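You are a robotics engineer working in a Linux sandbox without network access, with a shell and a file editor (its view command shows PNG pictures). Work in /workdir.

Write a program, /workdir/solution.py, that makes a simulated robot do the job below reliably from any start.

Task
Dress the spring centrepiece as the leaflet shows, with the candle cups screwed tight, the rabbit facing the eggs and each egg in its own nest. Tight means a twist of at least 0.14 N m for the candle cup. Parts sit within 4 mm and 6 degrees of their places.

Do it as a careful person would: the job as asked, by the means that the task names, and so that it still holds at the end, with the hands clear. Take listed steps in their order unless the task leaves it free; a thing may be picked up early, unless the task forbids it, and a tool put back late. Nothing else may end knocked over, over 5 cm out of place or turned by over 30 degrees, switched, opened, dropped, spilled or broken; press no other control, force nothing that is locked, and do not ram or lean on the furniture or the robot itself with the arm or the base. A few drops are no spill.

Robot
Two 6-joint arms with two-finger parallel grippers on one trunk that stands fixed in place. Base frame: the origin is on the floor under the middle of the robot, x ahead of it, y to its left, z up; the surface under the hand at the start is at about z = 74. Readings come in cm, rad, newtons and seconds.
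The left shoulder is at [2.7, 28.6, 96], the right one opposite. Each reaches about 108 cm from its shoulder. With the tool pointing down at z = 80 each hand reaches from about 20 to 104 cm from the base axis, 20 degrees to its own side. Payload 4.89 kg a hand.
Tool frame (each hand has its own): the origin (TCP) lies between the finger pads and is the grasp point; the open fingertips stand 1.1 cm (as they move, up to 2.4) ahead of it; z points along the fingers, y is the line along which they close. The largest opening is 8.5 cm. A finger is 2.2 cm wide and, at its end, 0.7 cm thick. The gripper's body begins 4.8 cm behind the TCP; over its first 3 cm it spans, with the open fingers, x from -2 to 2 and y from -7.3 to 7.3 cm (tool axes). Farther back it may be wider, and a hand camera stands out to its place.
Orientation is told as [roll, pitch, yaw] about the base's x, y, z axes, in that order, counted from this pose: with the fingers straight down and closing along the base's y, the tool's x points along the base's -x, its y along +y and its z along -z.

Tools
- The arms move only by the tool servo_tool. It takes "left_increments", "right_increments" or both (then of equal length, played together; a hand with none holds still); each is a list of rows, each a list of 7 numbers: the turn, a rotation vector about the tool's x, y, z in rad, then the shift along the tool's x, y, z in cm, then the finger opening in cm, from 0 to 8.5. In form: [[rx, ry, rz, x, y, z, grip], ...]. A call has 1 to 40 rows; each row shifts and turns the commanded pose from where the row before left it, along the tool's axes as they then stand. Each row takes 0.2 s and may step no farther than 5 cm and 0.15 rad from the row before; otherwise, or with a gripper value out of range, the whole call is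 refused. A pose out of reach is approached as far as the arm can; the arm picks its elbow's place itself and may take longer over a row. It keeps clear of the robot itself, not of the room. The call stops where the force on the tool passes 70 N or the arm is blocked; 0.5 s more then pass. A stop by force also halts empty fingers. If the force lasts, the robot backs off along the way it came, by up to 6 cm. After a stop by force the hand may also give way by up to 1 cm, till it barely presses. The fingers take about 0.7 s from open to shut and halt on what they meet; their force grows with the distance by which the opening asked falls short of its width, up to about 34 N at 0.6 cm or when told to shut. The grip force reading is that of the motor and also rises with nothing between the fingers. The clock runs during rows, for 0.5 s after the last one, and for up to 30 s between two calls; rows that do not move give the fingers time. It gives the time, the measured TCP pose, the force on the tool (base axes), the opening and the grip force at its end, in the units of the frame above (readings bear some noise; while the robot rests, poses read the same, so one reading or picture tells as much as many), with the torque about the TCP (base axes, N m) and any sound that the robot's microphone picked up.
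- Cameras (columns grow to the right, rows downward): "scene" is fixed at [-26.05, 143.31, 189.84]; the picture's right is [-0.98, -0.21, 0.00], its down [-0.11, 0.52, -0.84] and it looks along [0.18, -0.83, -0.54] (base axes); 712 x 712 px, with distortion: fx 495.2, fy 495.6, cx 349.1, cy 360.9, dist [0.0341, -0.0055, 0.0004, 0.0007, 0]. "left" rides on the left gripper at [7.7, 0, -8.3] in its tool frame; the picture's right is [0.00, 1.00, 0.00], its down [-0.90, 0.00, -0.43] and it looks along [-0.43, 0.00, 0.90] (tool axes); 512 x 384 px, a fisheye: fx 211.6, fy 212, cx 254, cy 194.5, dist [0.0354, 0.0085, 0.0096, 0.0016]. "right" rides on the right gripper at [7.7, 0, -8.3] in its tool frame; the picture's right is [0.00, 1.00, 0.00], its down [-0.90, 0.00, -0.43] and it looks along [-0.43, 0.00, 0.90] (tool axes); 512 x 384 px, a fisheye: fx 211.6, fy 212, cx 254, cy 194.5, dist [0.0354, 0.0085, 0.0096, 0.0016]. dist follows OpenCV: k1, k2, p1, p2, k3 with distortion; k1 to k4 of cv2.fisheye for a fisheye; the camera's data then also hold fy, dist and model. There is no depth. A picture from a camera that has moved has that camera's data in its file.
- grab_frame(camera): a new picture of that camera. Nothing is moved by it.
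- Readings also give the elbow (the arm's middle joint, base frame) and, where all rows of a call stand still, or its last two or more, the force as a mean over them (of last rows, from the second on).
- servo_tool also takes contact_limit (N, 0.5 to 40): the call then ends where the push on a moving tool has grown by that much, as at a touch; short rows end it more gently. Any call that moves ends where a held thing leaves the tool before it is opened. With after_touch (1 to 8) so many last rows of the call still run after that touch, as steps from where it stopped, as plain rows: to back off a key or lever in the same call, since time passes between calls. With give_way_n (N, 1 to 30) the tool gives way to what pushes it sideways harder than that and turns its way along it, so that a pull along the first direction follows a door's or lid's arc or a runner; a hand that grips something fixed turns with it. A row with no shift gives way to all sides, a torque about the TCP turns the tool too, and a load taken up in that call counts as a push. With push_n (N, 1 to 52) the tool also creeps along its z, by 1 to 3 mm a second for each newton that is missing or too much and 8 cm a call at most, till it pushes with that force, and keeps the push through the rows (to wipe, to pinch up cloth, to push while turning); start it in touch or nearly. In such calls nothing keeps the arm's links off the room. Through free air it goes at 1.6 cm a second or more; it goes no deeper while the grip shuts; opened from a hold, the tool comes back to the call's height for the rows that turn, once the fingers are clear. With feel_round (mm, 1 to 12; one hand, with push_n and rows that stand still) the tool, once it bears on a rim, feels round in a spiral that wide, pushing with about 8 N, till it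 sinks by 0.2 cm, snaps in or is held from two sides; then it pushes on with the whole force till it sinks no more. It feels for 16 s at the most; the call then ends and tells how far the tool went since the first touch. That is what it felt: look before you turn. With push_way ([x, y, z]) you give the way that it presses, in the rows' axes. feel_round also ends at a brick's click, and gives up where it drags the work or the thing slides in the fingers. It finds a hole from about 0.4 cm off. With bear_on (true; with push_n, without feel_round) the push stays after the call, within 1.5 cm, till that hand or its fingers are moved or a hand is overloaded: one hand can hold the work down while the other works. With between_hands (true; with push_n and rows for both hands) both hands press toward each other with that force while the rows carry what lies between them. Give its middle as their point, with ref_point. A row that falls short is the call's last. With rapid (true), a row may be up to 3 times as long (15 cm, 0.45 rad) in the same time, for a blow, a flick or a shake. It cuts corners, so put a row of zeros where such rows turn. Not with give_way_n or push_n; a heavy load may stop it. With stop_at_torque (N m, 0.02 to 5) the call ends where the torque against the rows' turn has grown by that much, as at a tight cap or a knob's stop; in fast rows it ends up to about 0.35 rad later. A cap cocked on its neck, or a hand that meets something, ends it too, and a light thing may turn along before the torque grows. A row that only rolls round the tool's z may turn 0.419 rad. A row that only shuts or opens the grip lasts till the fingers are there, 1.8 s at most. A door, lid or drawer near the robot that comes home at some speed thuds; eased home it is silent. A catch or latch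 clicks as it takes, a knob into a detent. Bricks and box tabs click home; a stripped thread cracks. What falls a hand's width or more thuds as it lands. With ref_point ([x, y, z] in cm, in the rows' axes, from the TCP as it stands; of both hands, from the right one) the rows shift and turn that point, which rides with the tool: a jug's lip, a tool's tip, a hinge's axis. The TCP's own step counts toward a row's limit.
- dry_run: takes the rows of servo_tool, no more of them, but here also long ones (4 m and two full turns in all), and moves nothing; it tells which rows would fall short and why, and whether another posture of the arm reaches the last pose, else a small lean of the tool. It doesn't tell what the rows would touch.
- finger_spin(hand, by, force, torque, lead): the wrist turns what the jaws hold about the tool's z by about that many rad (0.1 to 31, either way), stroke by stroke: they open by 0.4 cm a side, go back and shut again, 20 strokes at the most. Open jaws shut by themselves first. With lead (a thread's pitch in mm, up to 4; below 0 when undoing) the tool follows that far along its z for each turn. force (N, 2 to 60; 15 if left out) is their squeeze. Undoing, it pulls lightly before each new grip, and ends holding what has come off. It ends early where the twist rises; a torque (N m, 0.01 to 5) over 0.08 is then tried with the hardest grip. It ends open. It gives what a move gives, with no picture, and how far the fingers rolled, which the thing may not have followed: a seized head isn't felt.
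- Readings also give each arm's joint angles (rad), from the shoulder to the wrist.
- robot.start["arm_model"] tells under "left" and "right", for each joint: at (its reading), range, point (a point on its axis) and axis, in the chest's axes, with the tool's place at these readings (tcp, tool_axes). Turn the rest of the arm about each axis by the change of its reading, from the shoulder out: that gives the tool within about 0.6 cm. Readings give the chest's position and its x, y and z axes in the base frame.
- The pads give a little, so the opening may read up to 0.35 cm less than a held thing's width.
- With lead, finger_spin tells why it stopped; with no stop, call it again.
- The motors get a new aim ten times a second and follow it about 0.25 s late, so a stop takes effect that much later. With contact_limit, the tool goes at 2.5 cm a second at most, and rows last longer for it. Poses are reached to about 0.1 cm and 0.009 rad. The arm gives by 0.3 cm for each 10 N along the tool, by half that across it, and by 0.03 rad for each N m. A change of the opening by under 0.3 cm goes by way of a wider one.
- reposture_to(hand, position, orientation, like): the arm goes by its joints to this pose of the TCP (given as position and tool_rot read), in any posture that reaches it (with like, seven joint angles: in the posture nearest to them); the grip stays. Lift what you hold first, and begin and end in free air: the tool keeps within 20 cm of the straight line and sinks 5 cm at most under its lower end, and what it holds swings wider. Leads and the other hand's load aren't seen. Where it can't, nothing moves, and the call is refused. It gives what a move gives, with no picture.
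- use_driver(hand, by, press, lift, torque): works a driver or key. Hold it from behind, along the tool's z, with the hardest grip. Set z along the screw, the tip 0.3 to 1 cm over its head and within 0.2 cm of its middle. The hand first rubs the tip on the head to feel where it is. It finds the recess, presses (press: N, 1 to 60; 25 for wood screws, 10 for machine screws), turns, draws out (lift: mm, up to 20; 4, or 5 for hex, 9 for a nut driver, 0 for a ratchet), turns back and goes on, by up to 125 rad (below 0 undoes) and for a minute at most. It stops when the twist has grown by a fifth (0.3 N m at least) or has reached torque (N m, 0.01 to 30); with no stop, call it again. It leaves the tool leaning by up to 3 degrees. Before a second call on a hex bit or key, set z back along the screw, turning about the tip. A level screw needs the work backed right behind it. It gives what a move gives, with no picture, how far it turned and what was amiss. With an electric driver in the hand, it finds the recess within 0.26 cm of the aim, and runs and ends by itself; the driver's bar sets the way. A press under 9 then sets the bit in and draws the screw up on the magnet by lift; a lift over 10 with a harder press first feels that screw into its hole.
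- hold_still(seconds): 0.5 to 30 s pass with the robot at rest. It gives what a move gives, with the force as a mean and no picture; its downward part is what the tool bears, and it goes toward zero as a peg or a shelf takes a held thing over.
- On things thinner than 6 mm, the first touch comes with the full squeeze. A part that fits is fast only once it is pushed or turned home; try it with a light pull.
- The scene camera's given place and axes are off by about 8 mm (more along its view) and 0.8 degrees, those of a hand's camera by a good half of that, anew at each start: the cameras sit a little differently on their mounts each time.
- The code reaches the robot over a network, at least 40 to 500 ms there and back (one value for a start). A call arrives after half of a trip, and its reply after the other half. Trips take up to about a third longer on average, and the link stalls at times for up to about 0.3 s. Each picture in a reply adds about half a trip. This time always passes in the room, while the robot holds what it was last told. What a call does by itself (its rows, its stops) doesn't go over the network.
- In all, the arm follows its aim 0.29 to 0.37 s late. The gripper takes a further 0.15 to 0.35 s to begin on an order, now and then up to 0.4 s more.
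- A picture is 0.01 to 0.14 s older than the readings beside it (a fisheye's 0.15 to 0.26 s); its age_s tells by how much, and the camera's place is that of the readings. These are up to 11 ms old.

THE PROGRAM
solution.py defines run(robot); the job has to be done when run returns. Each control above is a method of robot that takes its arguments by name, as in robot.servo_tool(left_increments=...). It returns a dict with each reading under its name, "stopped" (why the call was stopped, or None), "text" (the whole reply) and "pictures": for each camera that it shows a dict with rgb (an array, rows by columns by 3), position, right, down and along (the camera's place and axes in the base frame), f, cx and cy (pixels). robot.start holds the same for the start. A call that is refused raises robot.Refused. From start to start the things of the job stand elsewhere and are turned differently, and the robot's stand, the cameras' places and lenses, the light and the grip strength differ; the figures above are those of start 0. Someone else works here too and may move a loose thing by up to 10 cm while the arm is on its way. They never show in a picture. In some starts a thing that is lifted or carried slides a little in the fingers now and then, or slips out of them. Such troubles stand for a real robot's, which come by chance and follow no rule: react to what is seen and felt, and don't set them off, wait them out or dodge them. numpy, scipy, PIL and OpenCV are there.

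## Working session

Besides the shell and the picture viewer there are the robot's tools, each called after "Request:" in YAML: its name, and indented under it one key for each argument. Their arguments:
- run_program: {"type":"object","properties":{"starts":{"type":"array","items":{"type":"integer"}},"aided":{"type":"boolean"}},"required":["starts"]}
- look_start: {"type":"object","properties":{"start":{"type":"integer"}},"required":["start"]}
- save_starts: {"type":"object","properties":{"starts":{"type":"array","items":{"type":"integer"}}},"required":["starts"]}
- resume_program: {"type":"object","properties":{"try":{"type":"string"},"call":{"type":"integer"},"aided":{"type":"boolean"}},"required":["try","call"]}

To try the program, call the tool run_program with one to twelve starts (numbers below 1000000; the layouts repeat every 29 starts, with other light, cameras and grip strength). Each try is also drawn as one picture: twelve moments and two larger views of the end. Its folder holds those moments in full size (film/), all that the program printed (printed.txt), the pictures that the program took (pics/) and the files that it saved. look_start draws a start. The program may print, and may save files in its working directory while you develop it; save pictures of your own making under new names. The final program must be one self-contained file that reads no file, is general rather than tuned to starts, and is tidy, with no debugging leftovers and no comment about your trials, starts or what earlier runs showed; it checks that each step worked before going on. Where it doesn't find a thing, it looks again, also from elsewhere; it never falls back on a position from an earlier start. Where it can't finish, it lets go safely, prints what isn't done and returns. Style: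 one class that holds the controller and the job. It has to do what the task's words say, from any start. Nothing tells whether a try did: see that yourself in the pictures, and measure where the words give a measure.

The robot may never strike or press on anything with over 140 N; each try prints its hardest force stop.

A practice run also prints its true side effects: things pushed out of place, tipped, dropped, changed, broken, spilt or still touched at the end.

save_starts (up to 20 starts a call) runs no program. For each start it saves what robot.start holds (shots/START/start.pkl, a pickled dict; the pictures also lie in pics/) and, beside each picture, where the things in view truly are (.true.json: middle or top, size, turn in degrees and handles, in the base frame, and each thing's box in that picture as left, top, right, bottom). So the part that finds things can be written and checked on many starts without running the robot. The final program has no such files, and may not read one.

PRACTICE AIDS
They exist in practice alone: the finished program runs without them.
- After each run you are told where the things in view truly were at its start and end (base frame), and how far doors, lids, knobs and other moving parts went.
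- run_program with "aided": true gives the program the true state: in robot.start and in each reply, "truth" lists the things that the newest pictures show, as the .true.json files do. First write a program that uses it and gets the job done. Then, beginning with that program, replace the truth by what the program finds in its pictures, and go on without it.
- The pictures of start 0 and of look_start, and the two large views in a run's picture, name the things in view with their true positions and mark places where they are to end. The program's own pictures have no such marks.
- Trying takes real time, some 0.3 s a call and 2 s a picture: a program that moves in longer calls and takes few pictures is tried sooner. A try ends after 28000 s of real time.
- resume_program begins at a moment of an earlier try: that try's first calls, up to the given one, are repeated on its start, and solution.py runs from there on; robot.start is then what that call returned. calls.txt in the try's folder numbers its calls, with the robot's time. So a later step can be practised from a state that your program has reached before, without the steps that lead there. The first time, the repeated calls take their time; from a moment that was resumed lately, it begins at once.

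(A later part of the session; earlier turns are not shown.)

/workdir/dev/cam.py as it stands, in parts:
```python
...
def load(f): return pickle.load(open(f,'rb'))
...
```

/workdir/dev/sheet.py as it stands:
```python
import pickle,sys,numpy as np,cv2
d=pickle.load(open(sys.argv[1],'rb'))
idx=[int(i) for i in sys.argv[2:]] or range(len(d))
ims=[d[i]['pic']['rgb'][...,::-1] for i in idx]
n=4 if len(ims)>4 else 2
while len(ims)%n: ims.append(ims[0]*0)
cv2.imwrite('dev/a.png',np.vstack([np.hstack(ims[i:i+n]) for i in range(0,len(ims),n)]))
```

Request:
run_program:
  starts: [1,2,3,4,5,6,7,8,9,10,11,12]
  aided: true

```text
start 1: the program ran to its end; ended at 85 s after 53 calls; force stops 0; side effects: none; picture: runs/010_start1/film.png
truly, at the start (base frame, cm): moss bed middle [60.7, 3.9, 76.0], turned -92.0 degrees; picket fence middle [61.9, 34.1, 78.7], turned -83.0 degrees; picket fence middle [67.4, 34.8, 78.7], turned -83.0 degrees; picket fence middle [72.8, 35.4, 78.7], turned -83.0 degrees; wooden carrot middle [54.1, -19.8, 78.5], turned -100.0 degrees; boxwood ball middle [65.7, -40.6, 75.8], turned 141.0 degrees; wooden carrot middle [59.2, -20.7, 78.5], turned -100.0 degrees; boxwood ball middle [42.7, -18.9, 75.8], turned -15.0 degrees; wooden carrot middle [64.4, -21.6, 78.5], turned -100.0 degrees; boxwood ball middle [80.0, -28.0, 75.8], turned 113.0 degrees; wooden carrot middle [69.5, -22.5, 78.5], turned -100.0 degrees; boxwood ball middle [74.9, -20.3, 75.8], turned -172.0 degrees; wooden egg middle [44.6, -27.0, 76.4], turned 99.0 degrees; wooden egg middle [44.2, -1.7, 76.4], turned 167.0 degrees; wooden egg middle [50.7, -41.9, 76.4], turned -119.0 degrees; wooden egg middle [45.5, -8.2, 76.4], turned -89.0 degrees
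truly, at the end (base frame, cm): moss bed middle [60.7, 3.9, 76.0], turned -92.0 degrees; picket fence middle [61.9, 34.1, 78.7], turned -83.0 degrees; picket fence middle [67.4, 34.8, 78.7], turned -83.0 degrees; picket fence middle [72.8, 35.4, 78.7], turned -83.0 degrees; wooden carrot middle [54.1, -19.8, 78.5], turned -100.0 degrees; boxwood ball middle [65.7, -40.6, 75.8], turned 141.0 degrees; wooden carrot middle [59.2, -20.7, 78.5], turned -100.0 degrees; boxwood ball middle [42.7, -18.9, 75.8], turned -15.0 degrees; wooden carrot middle [64.4, -21.6, 78.5], turned -100.0 degrees; boxwood ball middle [80.0, -28.0, 75.8], turned 113.0 degrees; wooden carrot middle [69.5, -22.5, 78.5], turned -100.0 degrees; boxwood ball middle [74.9, -20.3, 75.8], turned -172.0 degrees; wooden egg middle [44.6, -27.0, 76.4], turned 99.0 degrees; wooden egg middle [44.2, -1.7, 76.4], turned 167.0 degrees; wooden egg middle [50.7, -41.9, 76.4], turned -119.0 degrees; wooden egg middle [45.5, -8.2, 76.4], turned -89.0 degrees
left survey [0.09 0.08 0.01] [0. 0. 0.]
left survey [-0.    0.18  0.01] [ 0.003 -0.001  0.001]
left survey [-0.01  0.13  0.08] [-0.002 -0.002  0.001]
left survey [-0.04  0.09  0.01] [0.002 0.003 0.001]
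left cal [0.02 0.07 0.03] [0.002 0.003 0.001]
left cal [-0.01  0.11  0.01] [-0.    -0.001 -0.002]
left cal [-0.    0.09  0.04] [-0.004 -0.    -0.003]
left cal [-0.04  0.06 -0.01] [-0.002 -0.002  0.003]
right survey [0.04 0.14 0.07] [-0.002  0.     0.   ]
right survey [0.02 0.13 0.02] [-0.004  0.    -0.003]
right survey [ 0.02 -0.03  0.03] [-0.    -0.002  0.   ]
right survey [ 0.09 -0.01 -0.05] [-0.001 -0.002  0.002]
right cal [ 0.03 -0.   -0.04] [-0.005 -0.    -0.001]
right cal [ 0.11 -0.05 -0.04] [-0.003  0.003 -0.001]
right cal [ 0.1  -0.02  0.02] [ 0.     0.    -0.001]
right cal [0.06 0.02 0.02] [ 0.002 -0.    -0.001]

start 2: the program ran to its end; ended at 92 s after 53 calls; force stops 0; side effects: none; picture: runs/010_start2/film.png
truly, at the start (base frame, cm): moss bed middle [60.8, -7.0, 76.0], turned -90.0 degrees; picket fence middle [55.6, 20.7, 78.7], turned -95.0 degrees; picket fence middle [61.1, 20.3, 78.7], turned -95.0 degrees; picket fence middle [66.6, 19.8, 78.7], turned -95.0 degrees; wooden carrot middle [56.2, -32.5, 78.5], turned -90.0 degrees; boxwood ball middle [56.2, -38.5, 78.6], turned -90.0 degrees; wooden carrot middle [61.4, -32.5, 78.5], turned -90.0 degrees; boxwood ball middle [74.1, -47.6, 75.8], turned 133.0 degrees; wooden carrot middle [66.6, -32.5, 78.5], turned -90.0 degrees; boxwood ball middle [45.8, -43.9, 75.8], turned -126.0 degrees; wooden carrot middle [71.8, -32.5, 78.5], turned -90.0 degrees; boxwood ball middle [75.0, -22.4, 75.8], turned 161.0 degrees; wooden egg middle [43.6, -10.4, 76.4], turned -10.0 degrees; wooden egg middle [54.2, -46.2, 76.4], turned 140.0 degrees; wooden egg middle [45.7, -30.0, 76.4], turned -172.0 degrees; wooden egg middle [45.1, 0.5, 76.4], turned 86.0 degrees
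truly, at the end (base frame, cm): moss bed middle [60.8, -7.0, 76.0], turned -90.0 degrees; picket fence middle [55.6, 20.7, 78.7], turned -95.0 degrees; picket fence middle [61.1, 20.3, 78.7], turned -95.0 degrees; picket fence middle [66.6, 19.8, 78.7], turned -95.0 degrees; wooden carrot middle [56.2, -32.5, 78.5], turned -90.0 degrees; boxwood ball middle [56.2, -38.5, 78.6], turned -90.0 degrees; wooden carrot middle [61.4, -32.5, 78.5], turned -90.0 degrees; boxwood ball middle [74.1, -47.6, 75.8], turned 133.0 degrees; wooden carrot middle [66.6, -32.5, 78.5], turned -90.0 degrees; boxwood ball middle [45.8, -43.9, 75.8], turned -126.0 degrees; wooden carrot middle [71.8, -32.5, 78.5], turned -90.0 degrees; boxwood ball middle [75.0, -22.4, 75.8], turned 161.0 degrees; wooden egg middle [43.6, -10.4, 76.4], turned -10.0 degrees; wooden egg middle [54.2, -46.2, 76.4], turned 140.0 degrees; wooden egg middle [45.7, -30.0, 76.4], turned -172.0 degrees; wooden egg middle [45.1, 0.5, 76.4], turned 86.0 degrees
left survey [-0.04  0.13 -0.02] [0. 0. 0.]
left survey [ 0.12 -0.   -0.16] [-0.002 -0.002  0.002]
left survey [ 0.01  0.13 -0.06] [ 0.    -0.002  0.001]
left survey [-0.05  0.01 -0.05] [ 0.002 -0.002 -0.002]
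left cal [-0.05 -0.14  0.07] [ 0.003  0.001 -0.001]
left cal [0.01 0.1  0.05] [ 0.002 -0.001 -0.004]
left cal [0.02 0.13 0.04] [-0.001  0.003 -0.003]
left cal [-0.07  0.09 -0.07] [-0.006 -0.    -0.   ]
right survey [-0.16  0.2   0.14] [-0.003 -0.002 -0.   ]
right survey [-0.2   0.1  -0.07] [ 0.003  0.001 -0.001]
right survey [-0.    0.04  0.  ] [0.    0.003 0.001]
right survey [-0.04  0.03 -0.02] [-0.002 -0.002  0.004]
right cal [ 0.02 -0.03  0.05] [-0.002  0.001 -0.001]
right cal [ 0.03 -0.07 -0.03] [-0.002 -0.001  0.   ]
right cal [ 0.13 -0.    0.03] [ 0.005 -0.002  0.003]
right cal [0.06 0.03 0.06] [ 0.005  0.001 -0.001]

start 3: the program ran to its end; ended at 83 s after 53 calls; force stops 0; side effects: none; picture: runs/010_start3/film.png
truly, at the start (base frame, cm): moss bed middle [73.7, -17.1, 76.0], turned -97.0 degrees; picket fence middle [70.2, 10.6, 78.7], turned -90.0 degrees; picket fence middle [75.7, 10.6, 78.7], turned -90.0 degrees; picket fence middle [81.2, 10.6, 78.7], turned -90.0 degrees; wooden carrot middle [64.5, -41.0, 78.5], turned -90.0 degrees; boxwood ball middle [89.4, -49.3, 75.8], turned -57.0 degrees; wooden carrot middle [69.7, -41.0, 78.5], turned -90.0 degrees; boxwood ball middle [71.2, -51.7, 76.4], turned 3.0 degrees; wooden carrot middle [74.9, -41.0, 78.5], turned -90.0 degrees; boxwood ball middle [64.9, -56.4, 75.8], turned -173.0 degrees; wooden carrot middle [80.1, -41.0, 78.5], turned -90.0 degrees; boxwood ball middle [55.4, -59.2, 75.8], turned 77.0 degrees; wooden egg middle [55.6, -37.4, 76.4], turned -1.0 degrees; wooden egg middle [57.5, -52.1, 76.4], turned 90.0 degrees; wooden egg middle [52.6, -46.1, 76.4], turned 45.0 degrees; wooden egg middle [56.2, -30.3, 76.4], turned -11.0 degrees
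truly, at the end (base frame, cm): moss bed middle [73.7, -17.1, 76.0], turned -97.0 degrees; picket fence middle [70.2, 10.6, 78.7], turned -90.0 degrees; picket fence middle [75.7, 10.6, 78.7], turned -90.0 degrees; picket fence middle [81.2, 10.6, 78.7], turned -90.0 degrees; wooden carrot middle [64.5, -41.0, 78.5], turned -90.0 degrees; boxwood ball middle [89.4, -49.3, 75.8], turned -57.0 degrees; wooden carrot middle [69.7, -41.0, 78.5], turned -90.0 degrees; boxwood ball middle [71.2, -51.7, 76.4], turned 3.0 degrees; wooden carrot middle [74.9, -41.0, 78.5], turned -90.0 degrees; boxwood ball middle [64.9, -56.4, 75.8], turned -173.0 degrees; wooden carrot middle [80.1, -41.0, 78.5], turned -90.0 degrees; boxwood ball middle [55.4, -59.2, 75.8], turned 77.0 degrees; wooden egg middle [55.6, -37.4, 76.4], turned -1.0 degrees; wooden egg middle [57.5, -52.1, 76.4], turned 90.0 degrees; wooden egg middle [52.6, -46.1, 76.4], turned 45.0 degrees; wooden egg middle [56.2, -30.3, 76.4], turned -11.0 degrees
left survey [-0.05  0.27  0.1 ] [0. 0. 0.]
left survey [-0.22 -0.1   0.09] [ 0.    -0.001  0.002]
left survey [-0.15  0.1   0.02] [-0.002  0.004 -0.003]
left survey [-0.09  0.03  0.1 ] [ 0.002 -0.004  0.   ]
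left cal [ 0.04 -0.06  0.09] [ 0.004  0.003 -0.001]
left cal [ 0.03  0.02 -0.03] [-0.004  0.002 -0.001]
left cal [-0.04 -0.    0.01] [-0.003  0.001 -0.004]
left cal [ 0.12  0.09 -0.02] [-0.002  0.002  0.002]
right survey [-0.06 -0.31 -0.31] [0. 0. 0.]
right survey [0.03 0.13 0.1 ] [-0.002  0.001 -0.002]
right survey [-0.11 -0.03 -0.02] [-0.    -0.003 -0.005]
right survey [-0.11 -0.07 -0.07] [-0.002 -0.002  0.005]
right cal [-0.11  0.04  0.05] [-0.004 -0.004 -0.001]
right cal [-0.16  0.05  0.06] [ 0.002 -0.001 -0.002]
right cal [-0.02 -0.07 -0.06] [0.004 0.001 0.001]
right cal [-0.01  0.1  -0.07] [ 0.005  0.002 -0.002]

start 4: the program ran to its end; ended at 96 s after 53 calls; force stops 0; side effects: none; picture: runs/010_start4/film.png
truly, at the start (base frame, cm): moss bed middle [64.2, -16.4, 76.0], turned -88.0 degrees; picket fence middle [50.9, 11.6, 78.7], turned -94.0 degrees; picket fence middle [56.4, 11.2, 78.7], turned -94.0 degrees; picket fence middle [61.9, 10.8, 78.7], turned -94.0 degrees; wooden carrot middle [54.5, -41.0, 78.5], turned -90.0 degrees; boxwood ball middle [44.8, -55.0, 75.8], turned -146.0 degrees; wooden carrot middle [59.7, -41.0, 78.5], turned -90.0 degrees; boxwood ball middle [79.9, -51.0, 75.8], turned 102.0 degrees; wooden carrot middle [64.9, -41.0, 78.5], turned -90.0 degrees; boxwood ball middle [40.5, -44.8, 75.8], turned 168.0 degrees; wooden carrot middle [70.1, -41.0, 78.5], turned -90.0 degrees; boxwood ball middle [64.4, -57.8, 75.8], turned 18.0 degrees; wooden egg middle [46.2, -18.6, 76.4], turned 38.0 degrees; wooden egg middle [47.8, -43.5, 76.4], turned 49.0 degrees; wooden egg middle [53.1, -55.8, 76.4], turned -161.0 degrees; wooden egg middle [46.9, -32.8, 76.4], turned -45.0 degrees
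truly, at the end (base frame, cm): moss bed middle [64.2, -16.4, 76.0], turned -88.0 degrees; picket fence middle [50.9, 11.6, 78.7], turned -94.0 degrees; picket fence middle [56.4, 11.2, 78.7], turned -94.0 degrees; picket fence middle [61.9, 10.8, 78.7], turned -94.0 degrees; wooden carrot middle [54.5, -41.0, 78.5], turned -90.0 degrees; boxwood ball middle [44.8, -55.0, 75.8], turned -146.0 degrees; wooden carrot middle [59.7, -41.0, 78.5], turned -90.0 degrees; boxwood ball middle [79.9, -51.0, 75.8], turned 102.0 degrees; wooden carrot middle [64.9, -41.0, 78.5], turned -90.0 degrees; boxwood ball middle [40.5, -44.8, 75.8], turned 168.0 degrees; wooden carrot middle [70.1, -41.0, 78.5], turned -90.0 degrees; boxwood ball middle [64.4, -57.8, 75.8], turned 18.0 degrees; wooden egg middle [46.2, -18.6, 76.4], turned 38.0 degrees; wooden egg middle [47.8, -43.5, 76.4], turned 49.0 degrees; wooden egg middle [53.1, -55.8, 76.4], turned -161.0 degrees; wooden egg middle [46.9, -32.8, 76.4], turned -45.0 degrees
left survey [-0.    0.02 -0.03] [0. 0. 0.]
left survey [-0.   -0.21 -0.01] [ 0.002 -0.001  0.002]
left survey [-0.05 -0.02 -0.06] [-0.005 -0.002  0.003]
left survey [-0.04  0.09 -0.08] [ 0.003 -0.002  0.002]
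left cal [-0.13 -0.13  0.12] [-0.005  0.002  0.003]
left cal [ 0.01 -0.03  0.07] [-0.003 -0.004 -0.004]
left cal [ 0.05  0.07 -0.02] [-0.001 -0.004 -0.003]
left cal [-0.05  0.01 -0.05] [-0.002 -0.003 -0.001]
right survey [-0.03  0.16 -0.03] [0. 0. 0.]
right survey [ 0.12  0.01 -0.16] [ 0.004  0.003 -0.001]
right survey [-0.06 -0.01 -0.01] [ 0.002 -0.    -0.003]
right survey [ 0.02 -0.06  0.01] [-0.001 -0.     0.005]
right cal [-0.11 -0.    0.02] [ 0.005 -0.002  0.001]
right cal [ 0.02 -0.05 -0.01] [-0.003 -0.001  0.004]
right cal [ 0.02 -0.17 -0.02] [ 0.003 -0.003  0.003]
right cal [ 0.06 -0.03 -0.05] [-0.    -0.001 -0.002]

start 5: the program ran to its end; ended at 82 s after 53 calls; force stops 0; side effects: none; picture: runs/010_start5/film.png
truly, at the start (base frame, cm): moss bed middle [76.5, -13.5, 76.0], turned -91.0 degrees; picket fence middle [75.8, 20.5, 78.7], turned -116.0 degrees; picket fence middle [80.8, 18.1, 78.7], turned -116.0 degrees; picket fence middle [85.7, 15.7, 78.7], turned -116.0 degrees; wooden carrot middle [69.5, -36.0, 78.5], turned -90.0 degrees; boxwood ball middle [64.3, -45.0, 75.8], turned -134.0 degrees; wooden carrot middle [74.7, -36.0, 78.5], turned -90.0 degrees; boxwood ball middle [73.8, -50.3, 75.8], turned -135.0 degrees; wooden carrot middle [79.9, -36.0, 78.5], turned -90.0 degrees; boxwood ball middle [63.5, -54.8, 75.7], turned 16.0 degrees; wooden carrot middle [85.1, -36.0, 78.5], turned -90.0 degrees; boxwood ball middle [95.5, -43.4, 75.8], turned -128.0 degrees; wooden egg middle [57.7, -24.9, 76.4], turned -104.0 degrees; wooden egg middle [81.6, -50.3, 76.4], turned -59.0 degrees; wooden egg middle [60.2, -39.4, 76.4], turned 87.0 degrees; wooden egg middle [60.3, -3.7, 76.4], turned -13.0 degrees
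truly, at the end (base frame, cm): moss bed middle [76.5, -13.5, 76.0], turned -91.0 degrees; picket fence middle [75.8, 20.5, 78.7], turned -116.0 degrees; picket fence middle [80.8, 18.1, 78.7], turned -116.0 degrees; picket fence middle [85.7, 15.7, 78.7], turned -116.0 degrees; wooden carrot middle [69.5, -36.0, 78.5], turned -90.0 degrees; boxwood ball middle [64.3, -45.0, 75.8], turned -134.0 degrees; wooden carrot middle [74.7, -36.0, 78.5], turned -90.0 degrees; boxwood ball middle [73.8, -50.3, 75.8], turned -135.0 degrees; wooden carrot middle [79.9, -36.0, 78.5], turned -90.0 degrees; boxwood ball middle [63.5, -54.8, 75.7], turned 16.0 degrees; wooden carrot middle [85.1, -36.0, 78.5], turned -90.0 degrees; boxwood ball middle [95.5, -43.4, 75.8], turned -128.0 degrees; wooden egg middle [57.7, -24.9, 76.4], turned -104.0 degrees; wooden egg middle [81.6, -50.3, 76.4], turned -59.0 degrees; wooden egg middle [60.2, -39.4, 76.4], turned 87.0 degrees; wooden egg middle [60.3, -3.7, 76.4], turned -13.0 degrees
left survey [-0.09 -0.07  0.02] [0. 0. 0.]
left survey [-0.   -0.07  0.01] [ 0.    -0.001  0.   ]
left survey [-0.02  0.02  0.01] [ 0.004 -0.002  0.001]
left survey [ 0.03  0.02 -0.08] [ 0.002 -0.002 -0.002]
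left cal [-0.    0.   -0.06] [-0.    -0.004 -0.001]
left cal [0.02 0.09 0.06] [-0.001 -0.001 -0.005]
left cal [-0.03 -0.01 -0.01] [-0.001  0.005  0.001]
left cal [-0.03 -0.07 -0.02] [0.001 0.004 0.002]
right survey [-0.13 -0.04  0.01] [0. 0. 0.]
right survey [-0.05 -0.11  0.09] [ 0.     0.001 -0.002]
right survey [-0.02 -0.1   0.03] [ 0.002 -0.002 -0.001]
right survey [-0.05 -0.01  0.03] [-0.002 -0.002  0.003]
right cal [ 0.02 -0.01 -0.02] [ 0.    -0.004  0.001]
right cal [-0.01 -0.02 -0.03] [-0.003  0.002  0.005]
right cal [ 0.01 -0.09  0.04] [ 0.001 -0.003 -0.003]
right cal [ 0.13 -0.07 -0.03] [ 0.    -0.001  0.004]

start 6: the program ran to its end; ended at 89 s after 53 calls; force stops 0; side effects: none; picture: runs/010_start6/film.png
truly, at the start (base frame, cm): moss bed middle [77.7, -12.7, 76.0], turned -95.0 degrees; picket fence middle [78.0, 15.5, 78.7], turned -82.0 degrees; picket fence middle [83.5, 16.3, 78.7], turned -82.0 degrees; picket fence middle [88.9, 17.1, 78.7], turned -82.0 degrees; wooden carrot middle [69.5, -36.0, 78.5], turned -90.0 degrees; boxwood ball middle [91.2, -43.5, 75.8], turned -3.0 degrees; wooden carrot middle [74.7, -36.0, 78.5], turned -90.0 degrees; boxwood ball middle [58.0, -26.3, 75.8], turned 168.0 degrees; wooden carrot middle [79.9, -36.0, 78.5], turned -90.0 degrees; boxwood ball middle [82.6, -46.3, 75.8], turned 85.0 degrees; wooden carrot middle [85.1, -36.0, 78.5], turned -90.0 degrees; boxwood ball middle [71.7, -53.3, 75.8], turned 115.0 degrees; wooden egg middle [59.1, -45.1, 76.4], turned -93.0 degrees; wooden egg middle [58.7, -36.4, 76.4], turned 180.0 degrees; wooden egg middle [63.7, -53.9, 76.4], turned 100.0 degrees; wooden egg middle [61.8, -8.5, 76.4], turned -36.0 degrees
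truly, at the end (base frame, cm): moss bed middle [77.7, -12.7, 76.0], turned -95.0 degrees; picket fence middle [78.0, 15.5, 78.7], turned -82.0 degrees; picket fence middle [83.5, 16.3, 78.7], turned -82.0 degrees; picket fence middle [88.9, 17.1, 78.7], turned -82.0 degrees; wooden carrot middle [69.5, -36.0, 78.5], turned -90.0 degrees; boxwood ball middle [91.2, -43.5, 75.8], turned -3.0 degrees; wooden carrot middle [74.7, -36.0, 78.5], turned -90.0 degrees; boxwood ball middle [58.0, -26.3, 75.8], turned 168.0 degrees; wooden carrot middle [79.9, -36.0, 78.5], turned -90.0 degrees; boxwood ball middle [82.6, -46.3, 75.8], turned 85.0 degrees; wooden carrot middle [85.1, -36.0, 78.5], turned -90.0 degrees; boxwood ball middle [71.7, -53.3, 75.8], turned 115.0 degrees; wooden egg middle [59.1, -45.1, 76.4], turned -93.0 degrees; wooden egg middle [58.7, -36.4, 76.4], turned 180.0 degrees; wooden egg middle [63.7, -53.9, 76.4], turned 100.0 degrees; wooden egg middle [61.8, -8.5, 76.4], turned -36.0 degrees
left survey [ 0.2  -0.04 -0.11] [0. 0. 0.]
left survey [-0.18  0.03 -0.02] [0.004 0.    0.001]
left survey [-0.02  0.09 -0.01] [-0.003 -0.     0.001]
left survey [0.01 0.04 0.01] [ 0.004 -0.002  0.002]
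left cal [-0.08 -0.19  0.16] [ 0.004 -0.001  0.001]
left cal [-0.05  0.09 -0.1 ] [ 0.002 -0.002  0.002]
left cal [ 0.08 -0.13  0.1 ] [-0.001  0.003  0.001]
left cal [-0.18  0.07  0.  ] [-0.     0.001  0.002]
right survey [-0.03  0.04  0.15] [ 0.     0.    -0.002]
right survey [-0.04  0.25  0.31] [-0.002  0.003 -0.002]
right survey [-0.15 -0.06 -0.05] [ 0.002 -0.005  0.003]
right survey [ 0.04 -0.1   0.  ] [-0.002 -0.005  0.004]
right cal [-0.11 -0.01  0.07] [ 0.    -0.004 -0.001]
right cal [0.08 0.03 0.03] [0.002 0.003 0.004]
right cal [ 0.05  0.01 -0.09] [ 0.002  0.001 -0.001]
right cal [-0.12 -0.01  0.  ] [ 0.002 -0.    -0.001]

start 7: the program ran to its end; ended at 85 s after 53 calls; force stops 0; side effects: none; picture: runs/010_start7/film.png
truly, at the start (base frame, cm): moss bed middle [69.8, -7.6, 76.0], turned -90.0 degrees; picket fence middle [59.2, 25.1, 78.7], turned -86.0 degrees; picket fence middle [64.7, 25.5, 78.7], turned -86.0 degrees; picket fence middle [70.2, 25.8, 78.7], turned -86.0 degrees; wooden carrot middle [64.1, -30.6, 78.5], turned -88.0 degrees; boxwood ball middle [64.3, -36.6, 78.6], turned -88.0 degrees; wooden carrot middle [69.3, -30.5, 78.5], turned -88.0 degrees; boxwood ball middle [94.6, -39.8, 75.8], turned 104.0 degrees; wooden carrot middle [74.5, -30.3, 78.5], turned -88.0 degrees; boxwood ball middle [78.4, -39.6, 76.6], turned 12.0 degrees; wooden carrot middle [79.7, -30.2, 78.5], turned -88.0 degrees; boxwood ball middle [59.1, -52.7, 75.8], turned 1.0 degrees; wooden egg middle [66.1, -48.6, 76.4], turned -75.0 degrees; wooden egg middle [52.6, -40.3, 76.4], turned -104.0 degrees; wooden egg middle [53.3, -29.6, 76.4], turned 98.0 degrees; wooden egg middle [54.6, -13.7, 76.4], turned -16.0 degrees
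truly, at the end (base frame, cm): moss bed middle [69.8, -7.6, 76.0], turned -90.0 degrees; picket fence middle [59.2, 25.1, 78.7], turned -86.0 degrees; picket fence middle [64.7, 25.5, 78.7], turned -86.0 degrees; picket fence middle [70.2, 25.8, 78.7], turned -86.0 degrees; wooden carrot middle [64.1, -30.6, 78.5], turned -88.0 degrees; boxwood ball middle [64.3, -36.6, 78.6], turned -88.0 degrees; wooden carrot middle [69.3, -30.5, 78.5], turned -88.0 degrees; boxwood ball middle [94.6, -39.8, 75.8], turned 104.0 degrees; wooden carrot middle [74.5, -30.3, 78.5], turned -88.0 degrees; boxwood ball middle [78.4, -39.6, 76.6], turned 12.0 degrees; wooden carrot middle [79.7, -30.2, 78.5], turned -88.0 degrees; boxwood ball middle [59.1, -52.7, 75.8], turned 1.0 degrees; wooden egg middle [66.1, -48.6, 76.4], turned -75.0 degrees; wooden egg middle [52.6, -40.3, 76.4], turned -104.0 degrees; wooden egg middle [53.3, -29.6, 76.4], turned 98.0 degrees; wooden egg middle [54.6, -13.7, 76.4], turned -16.0 degrees
left survey [-0.03  0.03 -0.01] [0. 0. 0.]
left survey [-0.14  0.08 -0.02] [-0.004  0.003  0.001]
left survey [0.01 0.06 0.02] [0.    0.    0.001]
left survey [-0.05 -0.02  0.03] [0.    0.    0.003]
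left cal [ 0.   -0.08 -0.07] [-0.    -0.004  0.003]
left cal [-0.06  0.03  0.03] [-0.001  0.002  0.003]
left cal [-0.05 -0.05  0.1 ] [-0.003 -0.002  0.003]
left cal [-0.08  0.04  0.04] [0.004 0.002 0.002]
right survey [ 0.02 -0.1   0.01] [0. 0. 0.]
right survey [-0.01  0.02  0.08] [-0.002 -0.001 -0.   ]
right survey [ 0.03 -0.02  0.02] [ 0.002 -0.    -0.001]
right survey [0.02 0.03 0.05] [-0.003 -0.002  0.005]
right cal [ 0.   -0.   -0.11] [ 0.004 -0.001  0.001]
right cal [-0.02 -0.08  0.05] [-0.    -0.001 -0.002]
right cal [ 0.03 -0.1   0.01] [-0.002 -0.001 -0.001]
right cal [-0.04 -0.05  0.01] [ 0.002 -0.001 -0.001]

start 8: the program ran to its end; ended at 87 s after 53 calls; force stops 0; side effects: none; picture: runs/010_start8/film.png
truly, at the start (base frame, cm): moss bed middle [64.0, -1.4, 76.0], turned -87.0 degrees; picket fence middle [58.8, 26.2, 78.7], turned -92.0 degrees; picket fence middle [64.3, 26.0, 78.7], turned -92.0 degrees; picket fence middle [69.8, 25.8, 78.7], turned -92.0 degrees; wooden carrot middle [54.5, -26.0, 78.5], turned -90.0 degrees; boxwood ball middle [82.4, -28.5, 75.8], turned -174.0 degrees; wooden carrot middle [59.7, -26.0, 78.5], turned -90.0 degrees; boxwood ball middle [57.9, -35.8, 75.8], turned 76.0 degrees; wooden carrot middle [64.9, -26.0, 78.5], turned -90.0 degrees; boxwood ball middle [79.0, -40.8, 75.8], turned 99.0 degrees; wooden carrot middle [70.1, -26.0, 78.5], turned -90.0 degrees; boxwood ball middle [62.3, -44.8, 75.8], turned 133.0 degrees; wooden egg middle [48.4, -35.9, 76.4], turned -47.0 degrees; wooden egg middle [47.6, -46.0, 76.4], turned 90.0 degrees; wooden egg middle [45.2, -20.9, 76.4], turned -120.0 degrees; wooden egg middle [45.7, 8.5, 76.4], turned -127.0 degrees
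truly, at the end (base frame, cm): moss bed middle [64.0, -1.4, 76.0], turned -87.0 degrees; picket fence middle [58.8, 26.2, 78.7], turned -92.0 degrees; picket fence middle [64.3, 26.0, 78.7], turned -92.0 degrees; picket fence middle [69.8, 25.8, 78.7], turned -92.0 degrees; wooden carrot middle [54.5, -26.0, 78.5], turned -90.0 degrees; boxwood ball middle [82.4, -28.5, 75.8], turned -174.0 degrees; wooden carrot middle [59.7, -26.0, 78.5], turned -90.0 degrees; boxwood ball middle [57.9, -35.8, 75.8], turned 76.0 degrees; wooden carrot middle [64.9, -26.0, 78.5], turned -90.0 degrees; boxwood ball middle [79.0, -40.8, 75.8], turned 99.0 degrees; wooden carrot middle [70.1, -26.0, 78.5], turned -90.0 degrees; boxwood ball middle [62.3, -44.8, 75.8], turned 133.0 degrees; wooden egg middle [48.4, -35.9, 76.4], turned -47.0 degrees; wooden egg middle [47.6, -46.0, 76.4], turned 90.0 degrees; wooden egg middle [45.2, -20.9, 76.4], turned -120.0 degrees; wooden egg middle [45.7, 8.5, 76.4], turned -127.0 degrees
left survey [-0.06  0.    0.01] [0. 0. 0.]
left survey [-0.1   0.   -0.06] [ 0.    -0.001  0.002]
left survey [-0.01  0.03  0.08] [-0.002  0.002  0.001]
left survey [-0.08  0.02  0.02] [-0.002 -0.005 -0.   ]
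left cal [-0.04 -0.03  0.03] [0.    0.    0.004]
left cal [-0.07  0.04  0.  ] [0.    0.003 0.   ]
left cal [-0.07  0.08  0.05] [-0.003 -0.001 -0.003]
left cal [ 0.03 -0.02  0.02] [ 0.002 -0.002 -0.001]
right survey [-0.12  0.12  0.06] [ 0.     0.    -0.002]
right survey [-0.04  0.01  0.12] [-0.002  0.003 -0.002]
right survey [-0.07  0.11  0.03] [-0.    -0.002 -0.003]
right survey [-0.09  0.09  0.  ] [-0.003 -0.005  0.004]
right cal [-0.01  0.08  0.03] [ 0.004  0.001 -0.001]
right cal [-0.03  0.1   0.07] [-0.003 -0.004 -0.001]
right cal [0.02 0.08 0.03] [ 0.004 -0.004 -0.003]
right cal [-0.01  0.11  0.03] [-0.002 -0.001 -0.002]

start 9: the program ran to its end; ended at 99 s after 53 calls; force stops 0; side effects: none; picture: runs/010_start9/film.png
truly, at the start (base frame, cm): moss bed middle [60.8, -6.6, 76.0], turned -90.0 degrees; picket fence middle [54.5, 23.1, 78.7], turned -96.0 degrees; picket fence middle [60.0, 22.5, 78.7], turned -96.0 degrees; picket fence middle [65.5, 22.0, 78.7], turned -96.0 degrees; wooden carrot middle [54.6, -30.7, 78.5], turned -88.0 degrees; boxwood ball middle [51.1, -36.4, 75.7], turned -15.0 degrees; wooden carrot middle [59.8, -30.5, 78.5], turned -88.0 degrees; boxwood ball middle [44.6, -21.6, 75.8], turned -70.0 degrees; wooden carrot middle [65.0, -30.3, 78.5], turned -88.0 degrees; boxwood ball middle [51.6, -47.0, 75.8], turned 125.0 degrees; wooden carrot middle [70.2, -30.1, 78.5], turned -88.0 degrees; boxwood ball middle [82.7, -43.8, 75.8], turned -5.0 degrees; wooden egg middle [57.5, -55.2, 76.4], turned -123.0 degrees; wooden egg middle [44.4, -12.6, 76.4], turned -170.0 degrees; wooden egg middle [71.1, -44.2, 76.4], turned -86.0 degrees; wooden egg middle [42.5, -1.6, 76.4], turned 167.0 degrees
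truly, at the end (base frame, cm): moss bed middle [60.8, -6.6, 76.0], turned -90.0 degrees; picket fence middle [54.5, 23.1, 78.7], turned -96.0 degrees; picket fence middle [60.0, 22.5, 78.7], turned -96.0 degrees; picket fence middle [65.5, 22.0, 78.7], turned -96.0 degrees; wooden carrot middle [54.6, -30.7, 78.5], turned -88.0 degrees; boxwood ball middle [51.1, -36.4, 75.7], turned -15.0 degrees; wooden carrot middle [59.8, -30.5, 78.5], turned -88.0 degrees; boxwood ball middle [44.6, -21.6, 75.8], turned -70.0 degrees; wooden carrot middle [65.0, -30.3, 78.5], turned -88.0 degrees; boxwood ball middle [51.6, -47.0, 75.8], turned 125.0 degrees; wooden carrot middle [70.2, -30.1, 78.5], turned -88.0 degrees; boxwood ball middle [82.7, -43.8, 75.8], turned -5.0 degrees; wooden egg middle [57.5, -55.2, 76.4], turned -123.0 degrees; wooden egg middle [44.4, -12.6, 76.4], turned -170.0 degrees; wooden egg middle [71.1, -44.2, 76.4], turned -86.0 degrees; wooden egg middle [42.5, -1.6, 76.4], turned 167.0 degrees
left survey [ 0.33  0.03 -0.05] [ 0.     0.    -0.002]
left survey [0.09 0.3  0.05] [0.    0.001 0.   ]
left survey [ 0.09  0.15 -0.01] [-0.002 -0.     0.001]
left survey [-0.   -0.09 -0.04] [ 0.003 -0.005 -0.003]
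left cal [ 0.02  0.06 -0.02] [ 0.     0.    -0.001]
left cal [-0.05  0.07  0.09] [-0.002 -0.003  0.   ]
left cal [-0.06  0.11  0.04] [-0.004  0.004 -0.003]
left cal [ 0.02  0.14 -0.03] [-0.004  0.002  0.   ]
right survey [ 0.1  -0.    0.04] [0. 0. 0.]
right survey [-0.16  0.25  0.01] [-0.002 -0.001 -0.002]
right survey [-0.21  0.11  0.11] [ 0.003 -0.002 -0.001]
right survey [-0.24  0.04  0.02] [-0.004 -0.002 -0.   ]
right cal [ 0.09 -0.04 -0.04] [-0.001 -0.003 -0.003]
right cal [-0.05  0.1  -0.01] [0.003 0.002 0.005]
right cal [0.02 0.14 0.01] [0.    0.    0.001]
right cal [-0.    0.01  0.05] [-0.    -0.003 -0.004]

start 10: the program ran to its end; ended at 92 s after 53 calls; force stops 0; side effects: none; picture: runs/010_start10/film.png
truly, at the start (base frame, cm): moss bed middle [73.9, -1.6, 76.0], turned -87.0 degrees; picket fence middle [69.5, 25.4, 78.7], turned -82.0 degrees; picket fence middle [74.9, 26.2, 78.7], turned -82.0 degrees; picket fence middle [80.3, 27.0, 78.7], turned -82.0 degrees; wooden carrot middle [64.5, -26.0, 78.5], turned -90.0 degrees; boxwood ball middle [74.0, -44.9, 75.8], turned 23.0 degrees; wooden carrot middle [69.7, -26.0, 78.5], turned -90.0 degrees; boxwood ball middle [95.5, -34.9, 75.8], turned 99.0 degrees; wooden carrot middle [74.9, -26.0, 78.5], turned -90.0 degrees; boxwood ball middle [65.8, -40.4, 75.8], turned 150.0 degrees; wooden carrot middle [80.1, -26.0, 78.5], turned -90.0 degrees; boxwood ball middle [54.5, -34.0, 75.8], turned -92.0 degrees; wooden egg middle [57.3, -47.0, 76.4], turned -3.0 degrees; wooden egg middle [58.5, -24.9, 76.4], turned -98.0 degrees; wooden egg middle [53.2, -14.2, 76.4], turned 57.0 degrees; wooden egg middle [53.7, 8.3, 76.4], turned -179.0 degrees
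truly, at the end (base frame, cm): moss bed middle [73.9, -1.6, 76.0], turned -87.0 degrees; picket fence middle [69.5, 25.4, 78.7], turned -82.0 degrees; picket fence middle [74.9, 26.2, 78.7], turned -82.0 degrees; picket fence middle [80.3, 27.0, 78.7], turned -82.0 degrees; wooden carrot middle [64.5, -26.0, 78.5], turned -90.0 degrees; boxwood ball middle [74.0, -44.9, 75.8], turned 23.0 degrees; wooden carrot middle [69.7, -26.0, 78.5], turned -90.0 degrees; boxwood ball middle [95.5, -34.9, 75.8], turned 99.0 degrees; wooden carrot middle [74.9, -26.0, 78.5], turned -90.0 degrees; boxwood ball middle [65.8, -40.4, 75.8], turned 150.0 degrees; wooden carrot middle [80.1, -26.0, 78.5], turned -90.0 degrees; boxwood ball middle [54.5, -34.0, 75.8], turned -92.0 degrees; wooden egg middle [57.3, -47.0, 76.4], turned -3.0 degrees; wooden egg middle [58.5, -24.9, 76.4], turned -98.0 degrees; wooden egg middle [53.2, -14.2, 76.4], turned 57.0 degrees; wooden egg middle [53.7, 8.3, 76.4], turned -179.0 degrees
left survey [ 0.08 -0.06  0.33] [0. 0. 0.]
left survey [-0.    0.01  0.06] [-0.     0.005  0.002]
left survey [0.03 0.12 0.14] [ 0.     0.    -0.001]
left survey [ 0.18  0.12 -0.03] [ 0.002  0.004 -0.   ]
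left cal [-0.1  -0.    0.09] [-0.005  0.     0.001]
left cal [0.11 0.02 0.14] [ 0.002  0.001 -0.004]
left cal [0.01 0.08 0.08] [-0.006 -0.002  0.002]
left cal [0.03 0.07 0.04] [ 0.    -0.003  0.   ]
right survey [-0.06  0.    0.11] [0. 0. 0.]
right survey [0.07 0.27 0.1 ] [-0.    -0.001 -0.002]
right survey [-0.01 -0.04 -0.03] [-0.002  0.    -0.001]
right survey [-0.    0.02 -0.12] [-0.004 -0.004 -0.   ]
right cal [ 0.05 -0.15 -0.04] [-0.003  0.001 -0.003]
right cal [-0.01 -0.09  0.03] [0.    0.003 0.   ]
right cal [-0.01  0.01 -0.01] [0.001 0.    0.   ]
right cal [ 0.02 -0.1  -0.04] [ 0.002 -0.001  0.001]

start 11: the program ran to its end; ended at 96 s after 53 calls; force stops 0; side effects: none; picture: runs/010_start11/film.png
truly, at the start (base frame, cm): moss bed middle [71.6, 2.3, 76.0], turned -88.0 degrees; picket fence middle [68.1, 32.5, 78.7], turned -89.0 degrees; picket fence middle [73.6, 32.6, 78.7], turned -89.0 degrees; picket fence middle [79.1, 32.7, 78.7], turned -89.0 degrees; wooden carrot middle [64.5, -21.0, 78.5], turned -90.0 degrees; boxwood ball middle [68.9, -33.4, 75.8], turned -90.0 degrees; wooden carrot middle [69.7, -21.0, 78.5], turned -90.0 degrees; boxwood ball middle [53.8, -23.4, 75.8], turned -47.0 degrees; wooden carrot middle [74.9, -21.0, 78.5], turned -90.0 degrees; boxwood ball middle [85.5, -34.7, 75.8], turned -110.0 degrees; wooden carrot middle [80.1, -21.0, 78.5], turned -90.0 degrees; boxwood ball middle [88.9, -20.2, 75.8], turned 130.0 degrees; wooden egg middle [56.1, 3.5, 76.4], turned 117.0 degrees; wooden egg middle [70.8, -40.7, 76.4], turned 45.0 degrees; wooden egg middle [53.2, -2.8, 76.4], turned -44.0 degrees; wooden egg middle [54.2, -11.8, 76.4], turned -142.0 degrees
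truly, at the end (base frame, cm): moss bed middle [71.6, 2.3, 76.0], turned -88.0 degrees; picket fence middle [68.1, 32.5, 78.7], turned -89.0 degrees; picket fence middle [73.6, 32.6, 78.7], turned -89.0 degrees; picket fence middle [79.1, 32.7, 78.7], turned -89.0 degrees; wooden carrot middle [64.5, -21.0, 78.5], turned -90.0 degrees; boxwood ball middle [68.9, -33.4, 75.8], turned -90.0 degrees; wooden carrot middle [69.7, -21.0, 78.5], turned -90.0 degrees; boxwood ball middle [53.8, -23.4, 75.8], turned -47.0 degrees; wooden carrot middle [74.9, -21.0, 78.5], turned -90.0 degrees; boxwood ball middle [85.5, -34.7, 75.8], turned -110.0 degrees; wooden carrot middle [80.1, -21.0, 78.5], turned -90.0 degrees; boxwood ball middle [88.9, -20.2, 75.8], turned 130.0 degrees; wooden egg middle [56.1, 3.5, 76.4], turned 117.0 degrees; wooden egg middle [70.8, -40.7, 76.4], turned 45.0 degrees; wooden egg middle [53.2, -2.8, 76.4], turned -44.0 degrees; wooden egg middle [54.2, -11.8, 76.4], turned -142.0 degrees
left survey [-0.01  0.06 -0.07] [ 0.     0.    -0.002]
left survey [-0.09  0.05 -0.09] [-0.004  0.003  0.001]
left survey [-0.11  0.09  0.06] [-0.     0.003 -0.001]
left survey [0.07 0.16 0.06] [-0.002 -0.005 -0.002]
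left cal [-0.06  0.01 -0.05] [ 0.     0.    -0.001]
left cal [-0.05  0.08 -0.06] [ 0.    -0.003  0.   ]
left cal [-0.06  0.07 -0.01] [ 0.     0.    -0.002]
left cal [-0.    0.05 -0.05] [-0.005  0.    -0.002]
right survey [ 0.24  0.07 -0.02] [ 0.     0.    -0.002]
right survey [-0.01  0.1  -0.02] [-0.003  0.003 -0.003]
right survey [-0.02 -0.08  0.  ] [ 0.002  0.002 -0.001]
right survey [0.02 0.03 0.04] [-0.004 -0.004  0.002]
right cal [ 0.09 -0.    0.11] [ 0.004  0.001 -0.005]
right cal [0.08 0.03 0.01] [-0.003  0.001 -0.002]
right cal [ 0.17 -0.05  0.02] [-0.001 -0.     0.001]
right cal [ 0.16 -0.09  0.01] [ 0.005  0.002 -0.   ]

start 12: the program ran to its end; ended at 95 s after 53 calls; force stops 0; side effects: none; picture: runs/010_start12/film.png
truly, at the start (base frame, cm): moss bed middle [68.8, -1.0, 76.0], turned -93.0 degrees; picket fence middle [71.2, 26.1, 78.7], turned -91.0 degrees; picket fence middle [76.7, 25.9, 78.7], turned -91.0 degrees; picket fence middle [82.2, 25.8, 78.7], turned -91.0 degrees; wooden carrot middle [63.5, -24.8, 78.5], turned -91.0 degrees; boxwood ball middle [62.0, -44.3, 75.8], turned -151.0 degrees; wooden carrot middle [68.7, -24.9, 78.5], turned -91.0 degrees; boxwood ball middle [84.5, -6.5, 75.8], turned 169.0 degrees; wooden carrot middle [73.9, -25.1, 78.5], turned -91.0 degrees; boxwood ball middle [83.2, -30.0, 77.2], turned 99.0 degrees; wooden carrot middle [79.1, -25.2, 78.5], turned -91.0 degrees; boxwood ball middle [90.5, -36.7, 75.8], turned 97.0 degrees; wooden egg middle [50.7, -17.8, 76.4], turned 68.0 degrees; wooden egg middle [70.5, -42.3, 76.4], turned 41.0 degrees; wooden egg middle [77.1, -40.5, 76.4], turned 68.0 degrees; wooden egg middle [52.4, -6.7, 76.4], turned 2.0 degrees
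truly, at the end (base frame, cm): moss bed middle [68.8, -1.0, 76.0], turned -93.0 degrees; picket fence middle [71.2, 26.1, 78.7], turned -91.0 degrees; picket fence middle [76.7, 25.9, 78.7], turned -91.0 degrees; picket fence middle [82.2, 25.8, 78.7], turned -91.0 degrees; wooden carrot middle [63.5, -24.8, 78.5], turned -91.0 degrees; boxwood ball middle [62.0, -44.3, 75.8], turned -151.0 degrees; wooden carrot middle [68.7, -24.9, 78.5], turned -91.0 degrees; boxwood ball middle [84.5, -6.5, 75.8], turned 169.0 degrees; wooden carrot middle [73.9, -25.1, 78.5], turned -91.0 degrees; boxwood ball middle [83.2, -30.0, 77.2], turned 99.0 degrees; wooden carrot middle [79.1, -25.2, 78.5], turned -91.0 degrees; boxwood ball middle [90.5, -36.7, 75.8], turned 97.0 degrees; wooden egg middle [50.7, -17.8, 76.4], turned 68.0 degrees; wooden egg middle [70.5, -42.3, 76.4], turned 41.0 degrees; wooden egg middle [77.1, -40.5, 76.4], turned 68.0 degrees; wooden egg middle [52.4, -6.7, 76.4], turned 2.0 degrees
left survey [-0.01 -0.1  -0.06] [ 0.     0.    -0.002]
left survey [-0.13 -0.17  0.06] [-0.004 -0.003  0.001]
left survey [-0.06 -0.01 -0.03] [ 0.004  0.002 -0.002]
left survey [-0.02  0.01 -0.15] [-0.002 -0.002 -0.002]
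left cal [0.07 0.02 0.  ] [-0.003 -0.001 -0.001]
left cal [-0.08  0.06 -0.02] [ 0.002 -0.001 -0.   ]
left cal [-0.03  0.16 -0.1 ] [-0.002  0.001 -0.003]
left cal [-0.04  0.11  0.01] [ 0.002 -0.003  0.005]
right survey [ 0.12  0.13 -0.05] [ 0.     0.    -0.002]
right survey [-0.07  0.37 -0.06] [ 0.002 -0.004 -0.003]
right survey [-0.    0.16  0.05] [ 0.    -0.002  0.003]
right survey [ 0.09  0.05 -0.02] [0.003 0.    0.   ]
right cal [0.04 0.09 0.1 ] [ 0.001 -0.004  0.004]
right cal [0.01 0.   0.02] [-0.004 -0.004  0.005]
right cal [0.07 0.1  0.1 ] [-0.002 -0.001  0.004]
right cal [ 0.08  0.01 -0.04] [ 0.003 -0.003  0.001]
```

```bash
ls /workdir/runs
```

```text
003_start1
004_start1
005_start1
006_start1
007_start1
008_start1
009_start0
010_start1
010_start10
010_start11
010_start12
010_start2
010_start3
010_start4
010_start5
010_start6
010_start7
010_start8
010_start9
```

```bash
cd /workdir && python dev/sheet.py runs/010_start12/data.pkl 1 2 9 10; python - <<'E'
import json,glob,numpy as np
for s in range(29):
    T={}
    for f in glob.glob(f'shots/{s}/pics/*.true.json'):
        d=json.load(open(f))
        if s==0 and not T: print(str(d)[:600])
        L=d if isinstance(d,list) else d.get('things',d)
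        for t in L: T[(t['name'],tuple(t.get('middle',t.get('top'))))]=t
    bed=[t for t in T.values() if 'bed' in t['name']][0]
    b=np.array(bed['middle'])
    print(s,np.round(b[:2]),[ (tuple(np.round(np.array(t['middle'])-[b[0],b[1],0],1).tolist()),t.get('tilt')) for t in T.values() if 'ball' in t['name'] and (abs(t['middle'][2]-75.8)>.15 or (t['middle'][0]-b[0]>8 and t['middle'][1]-b[1]>-30))])
E
```

```text
{'time_s': 0.0, 'things': [{'name': 'moss bed', 'centre': [77.4, -11.2, 76.0], 'size': [36.6, 20.6, 4.1], 'yaw': -85.0, 'tilt': 0, 'foot_top_z': [74.0, 78.1], 'box': [133, 347, 218, 405]}, {'name': 'picket fence', 'centre': [69.8, 20.4, 78.7], 'size': [10.0, 0.8, 7.4], 'yaw': -95.0, 'tilt': 0, 'foot_top_z': [75.0, 82.4], 'box': [143, 402, 164, 430]}, {'name': 'picket fence', 'centre': [75.2, 19.9, 78.7], 'size': [10.0, 0.8, 7.4], 'yaw': -95.0, 'tilt': 0, 'foot_top_z': [75.0, 82.4], 'box': [129, 399, 150, 427]}, {'name': 'picket fence', 'centre': [80.7, 19.4, 78.7], 'size': [10.0, 0.8, 7.4], 'yTraceback (most recent call last):
  File "<stdin>", line 8, in <module>
TypeError: 'NoneType' object is not iterable
```

View /workdir/dev/a.png

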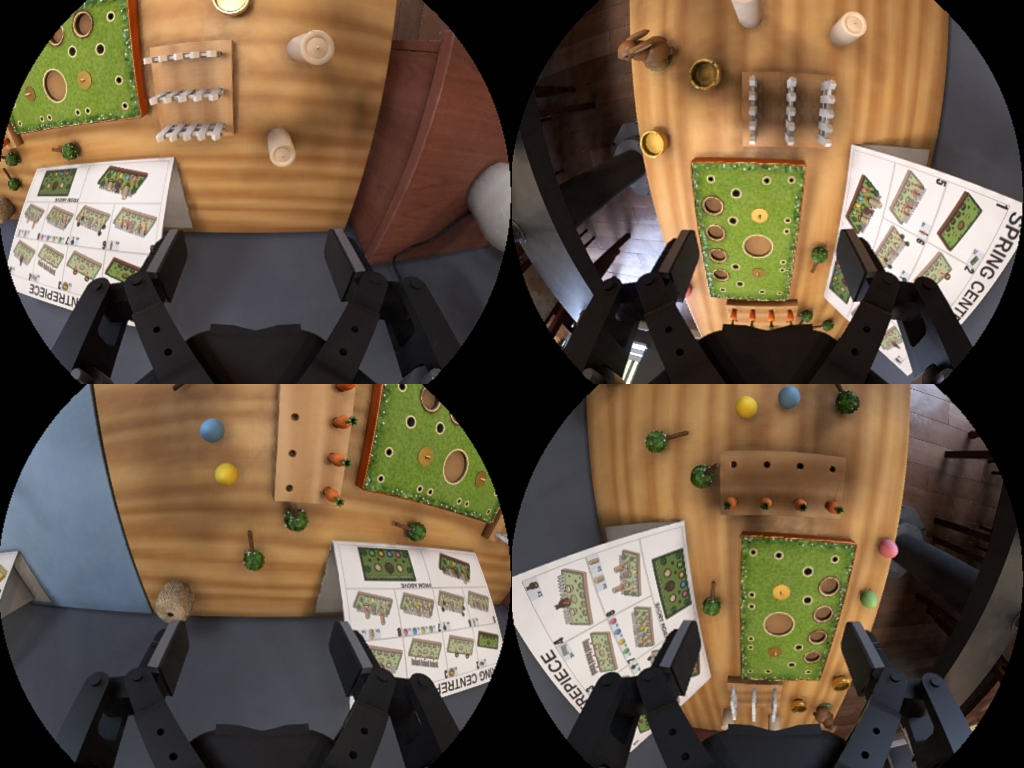

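```bash
cd /workdir && python - <<'E'
import json,glob,numpy as np
for s in range(29):
    T={}
    for f in glob.glob(f'shots/{s}/pics/*.true.json'):
        for t in json.load(open(f))['things']: T[(t['name'],tuple(t['centre']))]=t
    bed=[t for t in T.values() if 'bed' in t['name']][0]
    b=np.array(bed['centre'])
    print(s,np.round(b[:2]),len(T),[ (tuple(np.round(np.array(t['centre'])-[b[0],b[1],0],1).tolist()),t.get('tilt')) for t in T.values() if 'ball' in t['name'] and (abs(t['centre'][2]-75.8)>.15 or (t['centre'][0]-b[0]>8 and t['centre'][1]-b[1]>-24))],[ (t['name'],t['tilt']) for t in T.values() if 'ball' not in t['name'] and t['tilt']>2])
E
```

```text
0 [ 77. -11.] 16 [((2.6, -34.6, 76.4), 105)] []
1 [61.  4.] 16 [] []
2 [61. -7.] 16 [((-4.6, -31.5, 78.6), 0), ((14.2, -15.4, 75.8), 90)] []
3 [ 74. -17.] 16 [((-2.5, -34.6, 76.4), 104)] []
4 [ 64. -16.] 16 [] []
5 [ 76. -14.] 16 [] []
6 [ 78. -13.] 16 [] []
7 [70. -8.] 16 [((-5.5, -29.0, 78.6), 0), ((8.6, -32.0, 76.6), 110)] []
8 [64. -1.] 16 [] []
9 [61. -7.] 16 [] []
10 [74. -2.] 16 [] []
11 [72.  2.] 16 [((17.3, -22.5, 75.8), 90)] []
12 [69. -1.] 16 [((15.7, -5.5, 75.8), 90), ((14.4, -29.0, 77.2), 136)] []
13 [72. -8.] 16 [((0.7, -33.0, 77.2), 136)] []
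14 [ 68. -17.] 16 [] []
15 [69. -8.] 16 [] []
16 [62.  3.] 16 [] []
17 [ 65. -18.] 16 [] []
18 [61. -2.] 16 [] []
19 [ 77. -11.] 16 [] []
20 [67. -8.] 16 [] []
21 [75. -6.] 16 [] []
22 [67. -7.] 16 [((5.2, -29.9, 78.6), 5)] []
23 [ 75. -14.] 16 [] []
24 [ 69. -16.] 16 [] []
25 [69. -7.] 16 [((2.0, -29.1, 78.6), 0)] []
26 [ 59. -12.] 16 [] []
27 [71. -1.] 16 [] []
28 [ 72. -11.] 16 [((2.7, -34.3, 76.3), 102), ((7.2, -28.8, 76.9), 44)] []
```

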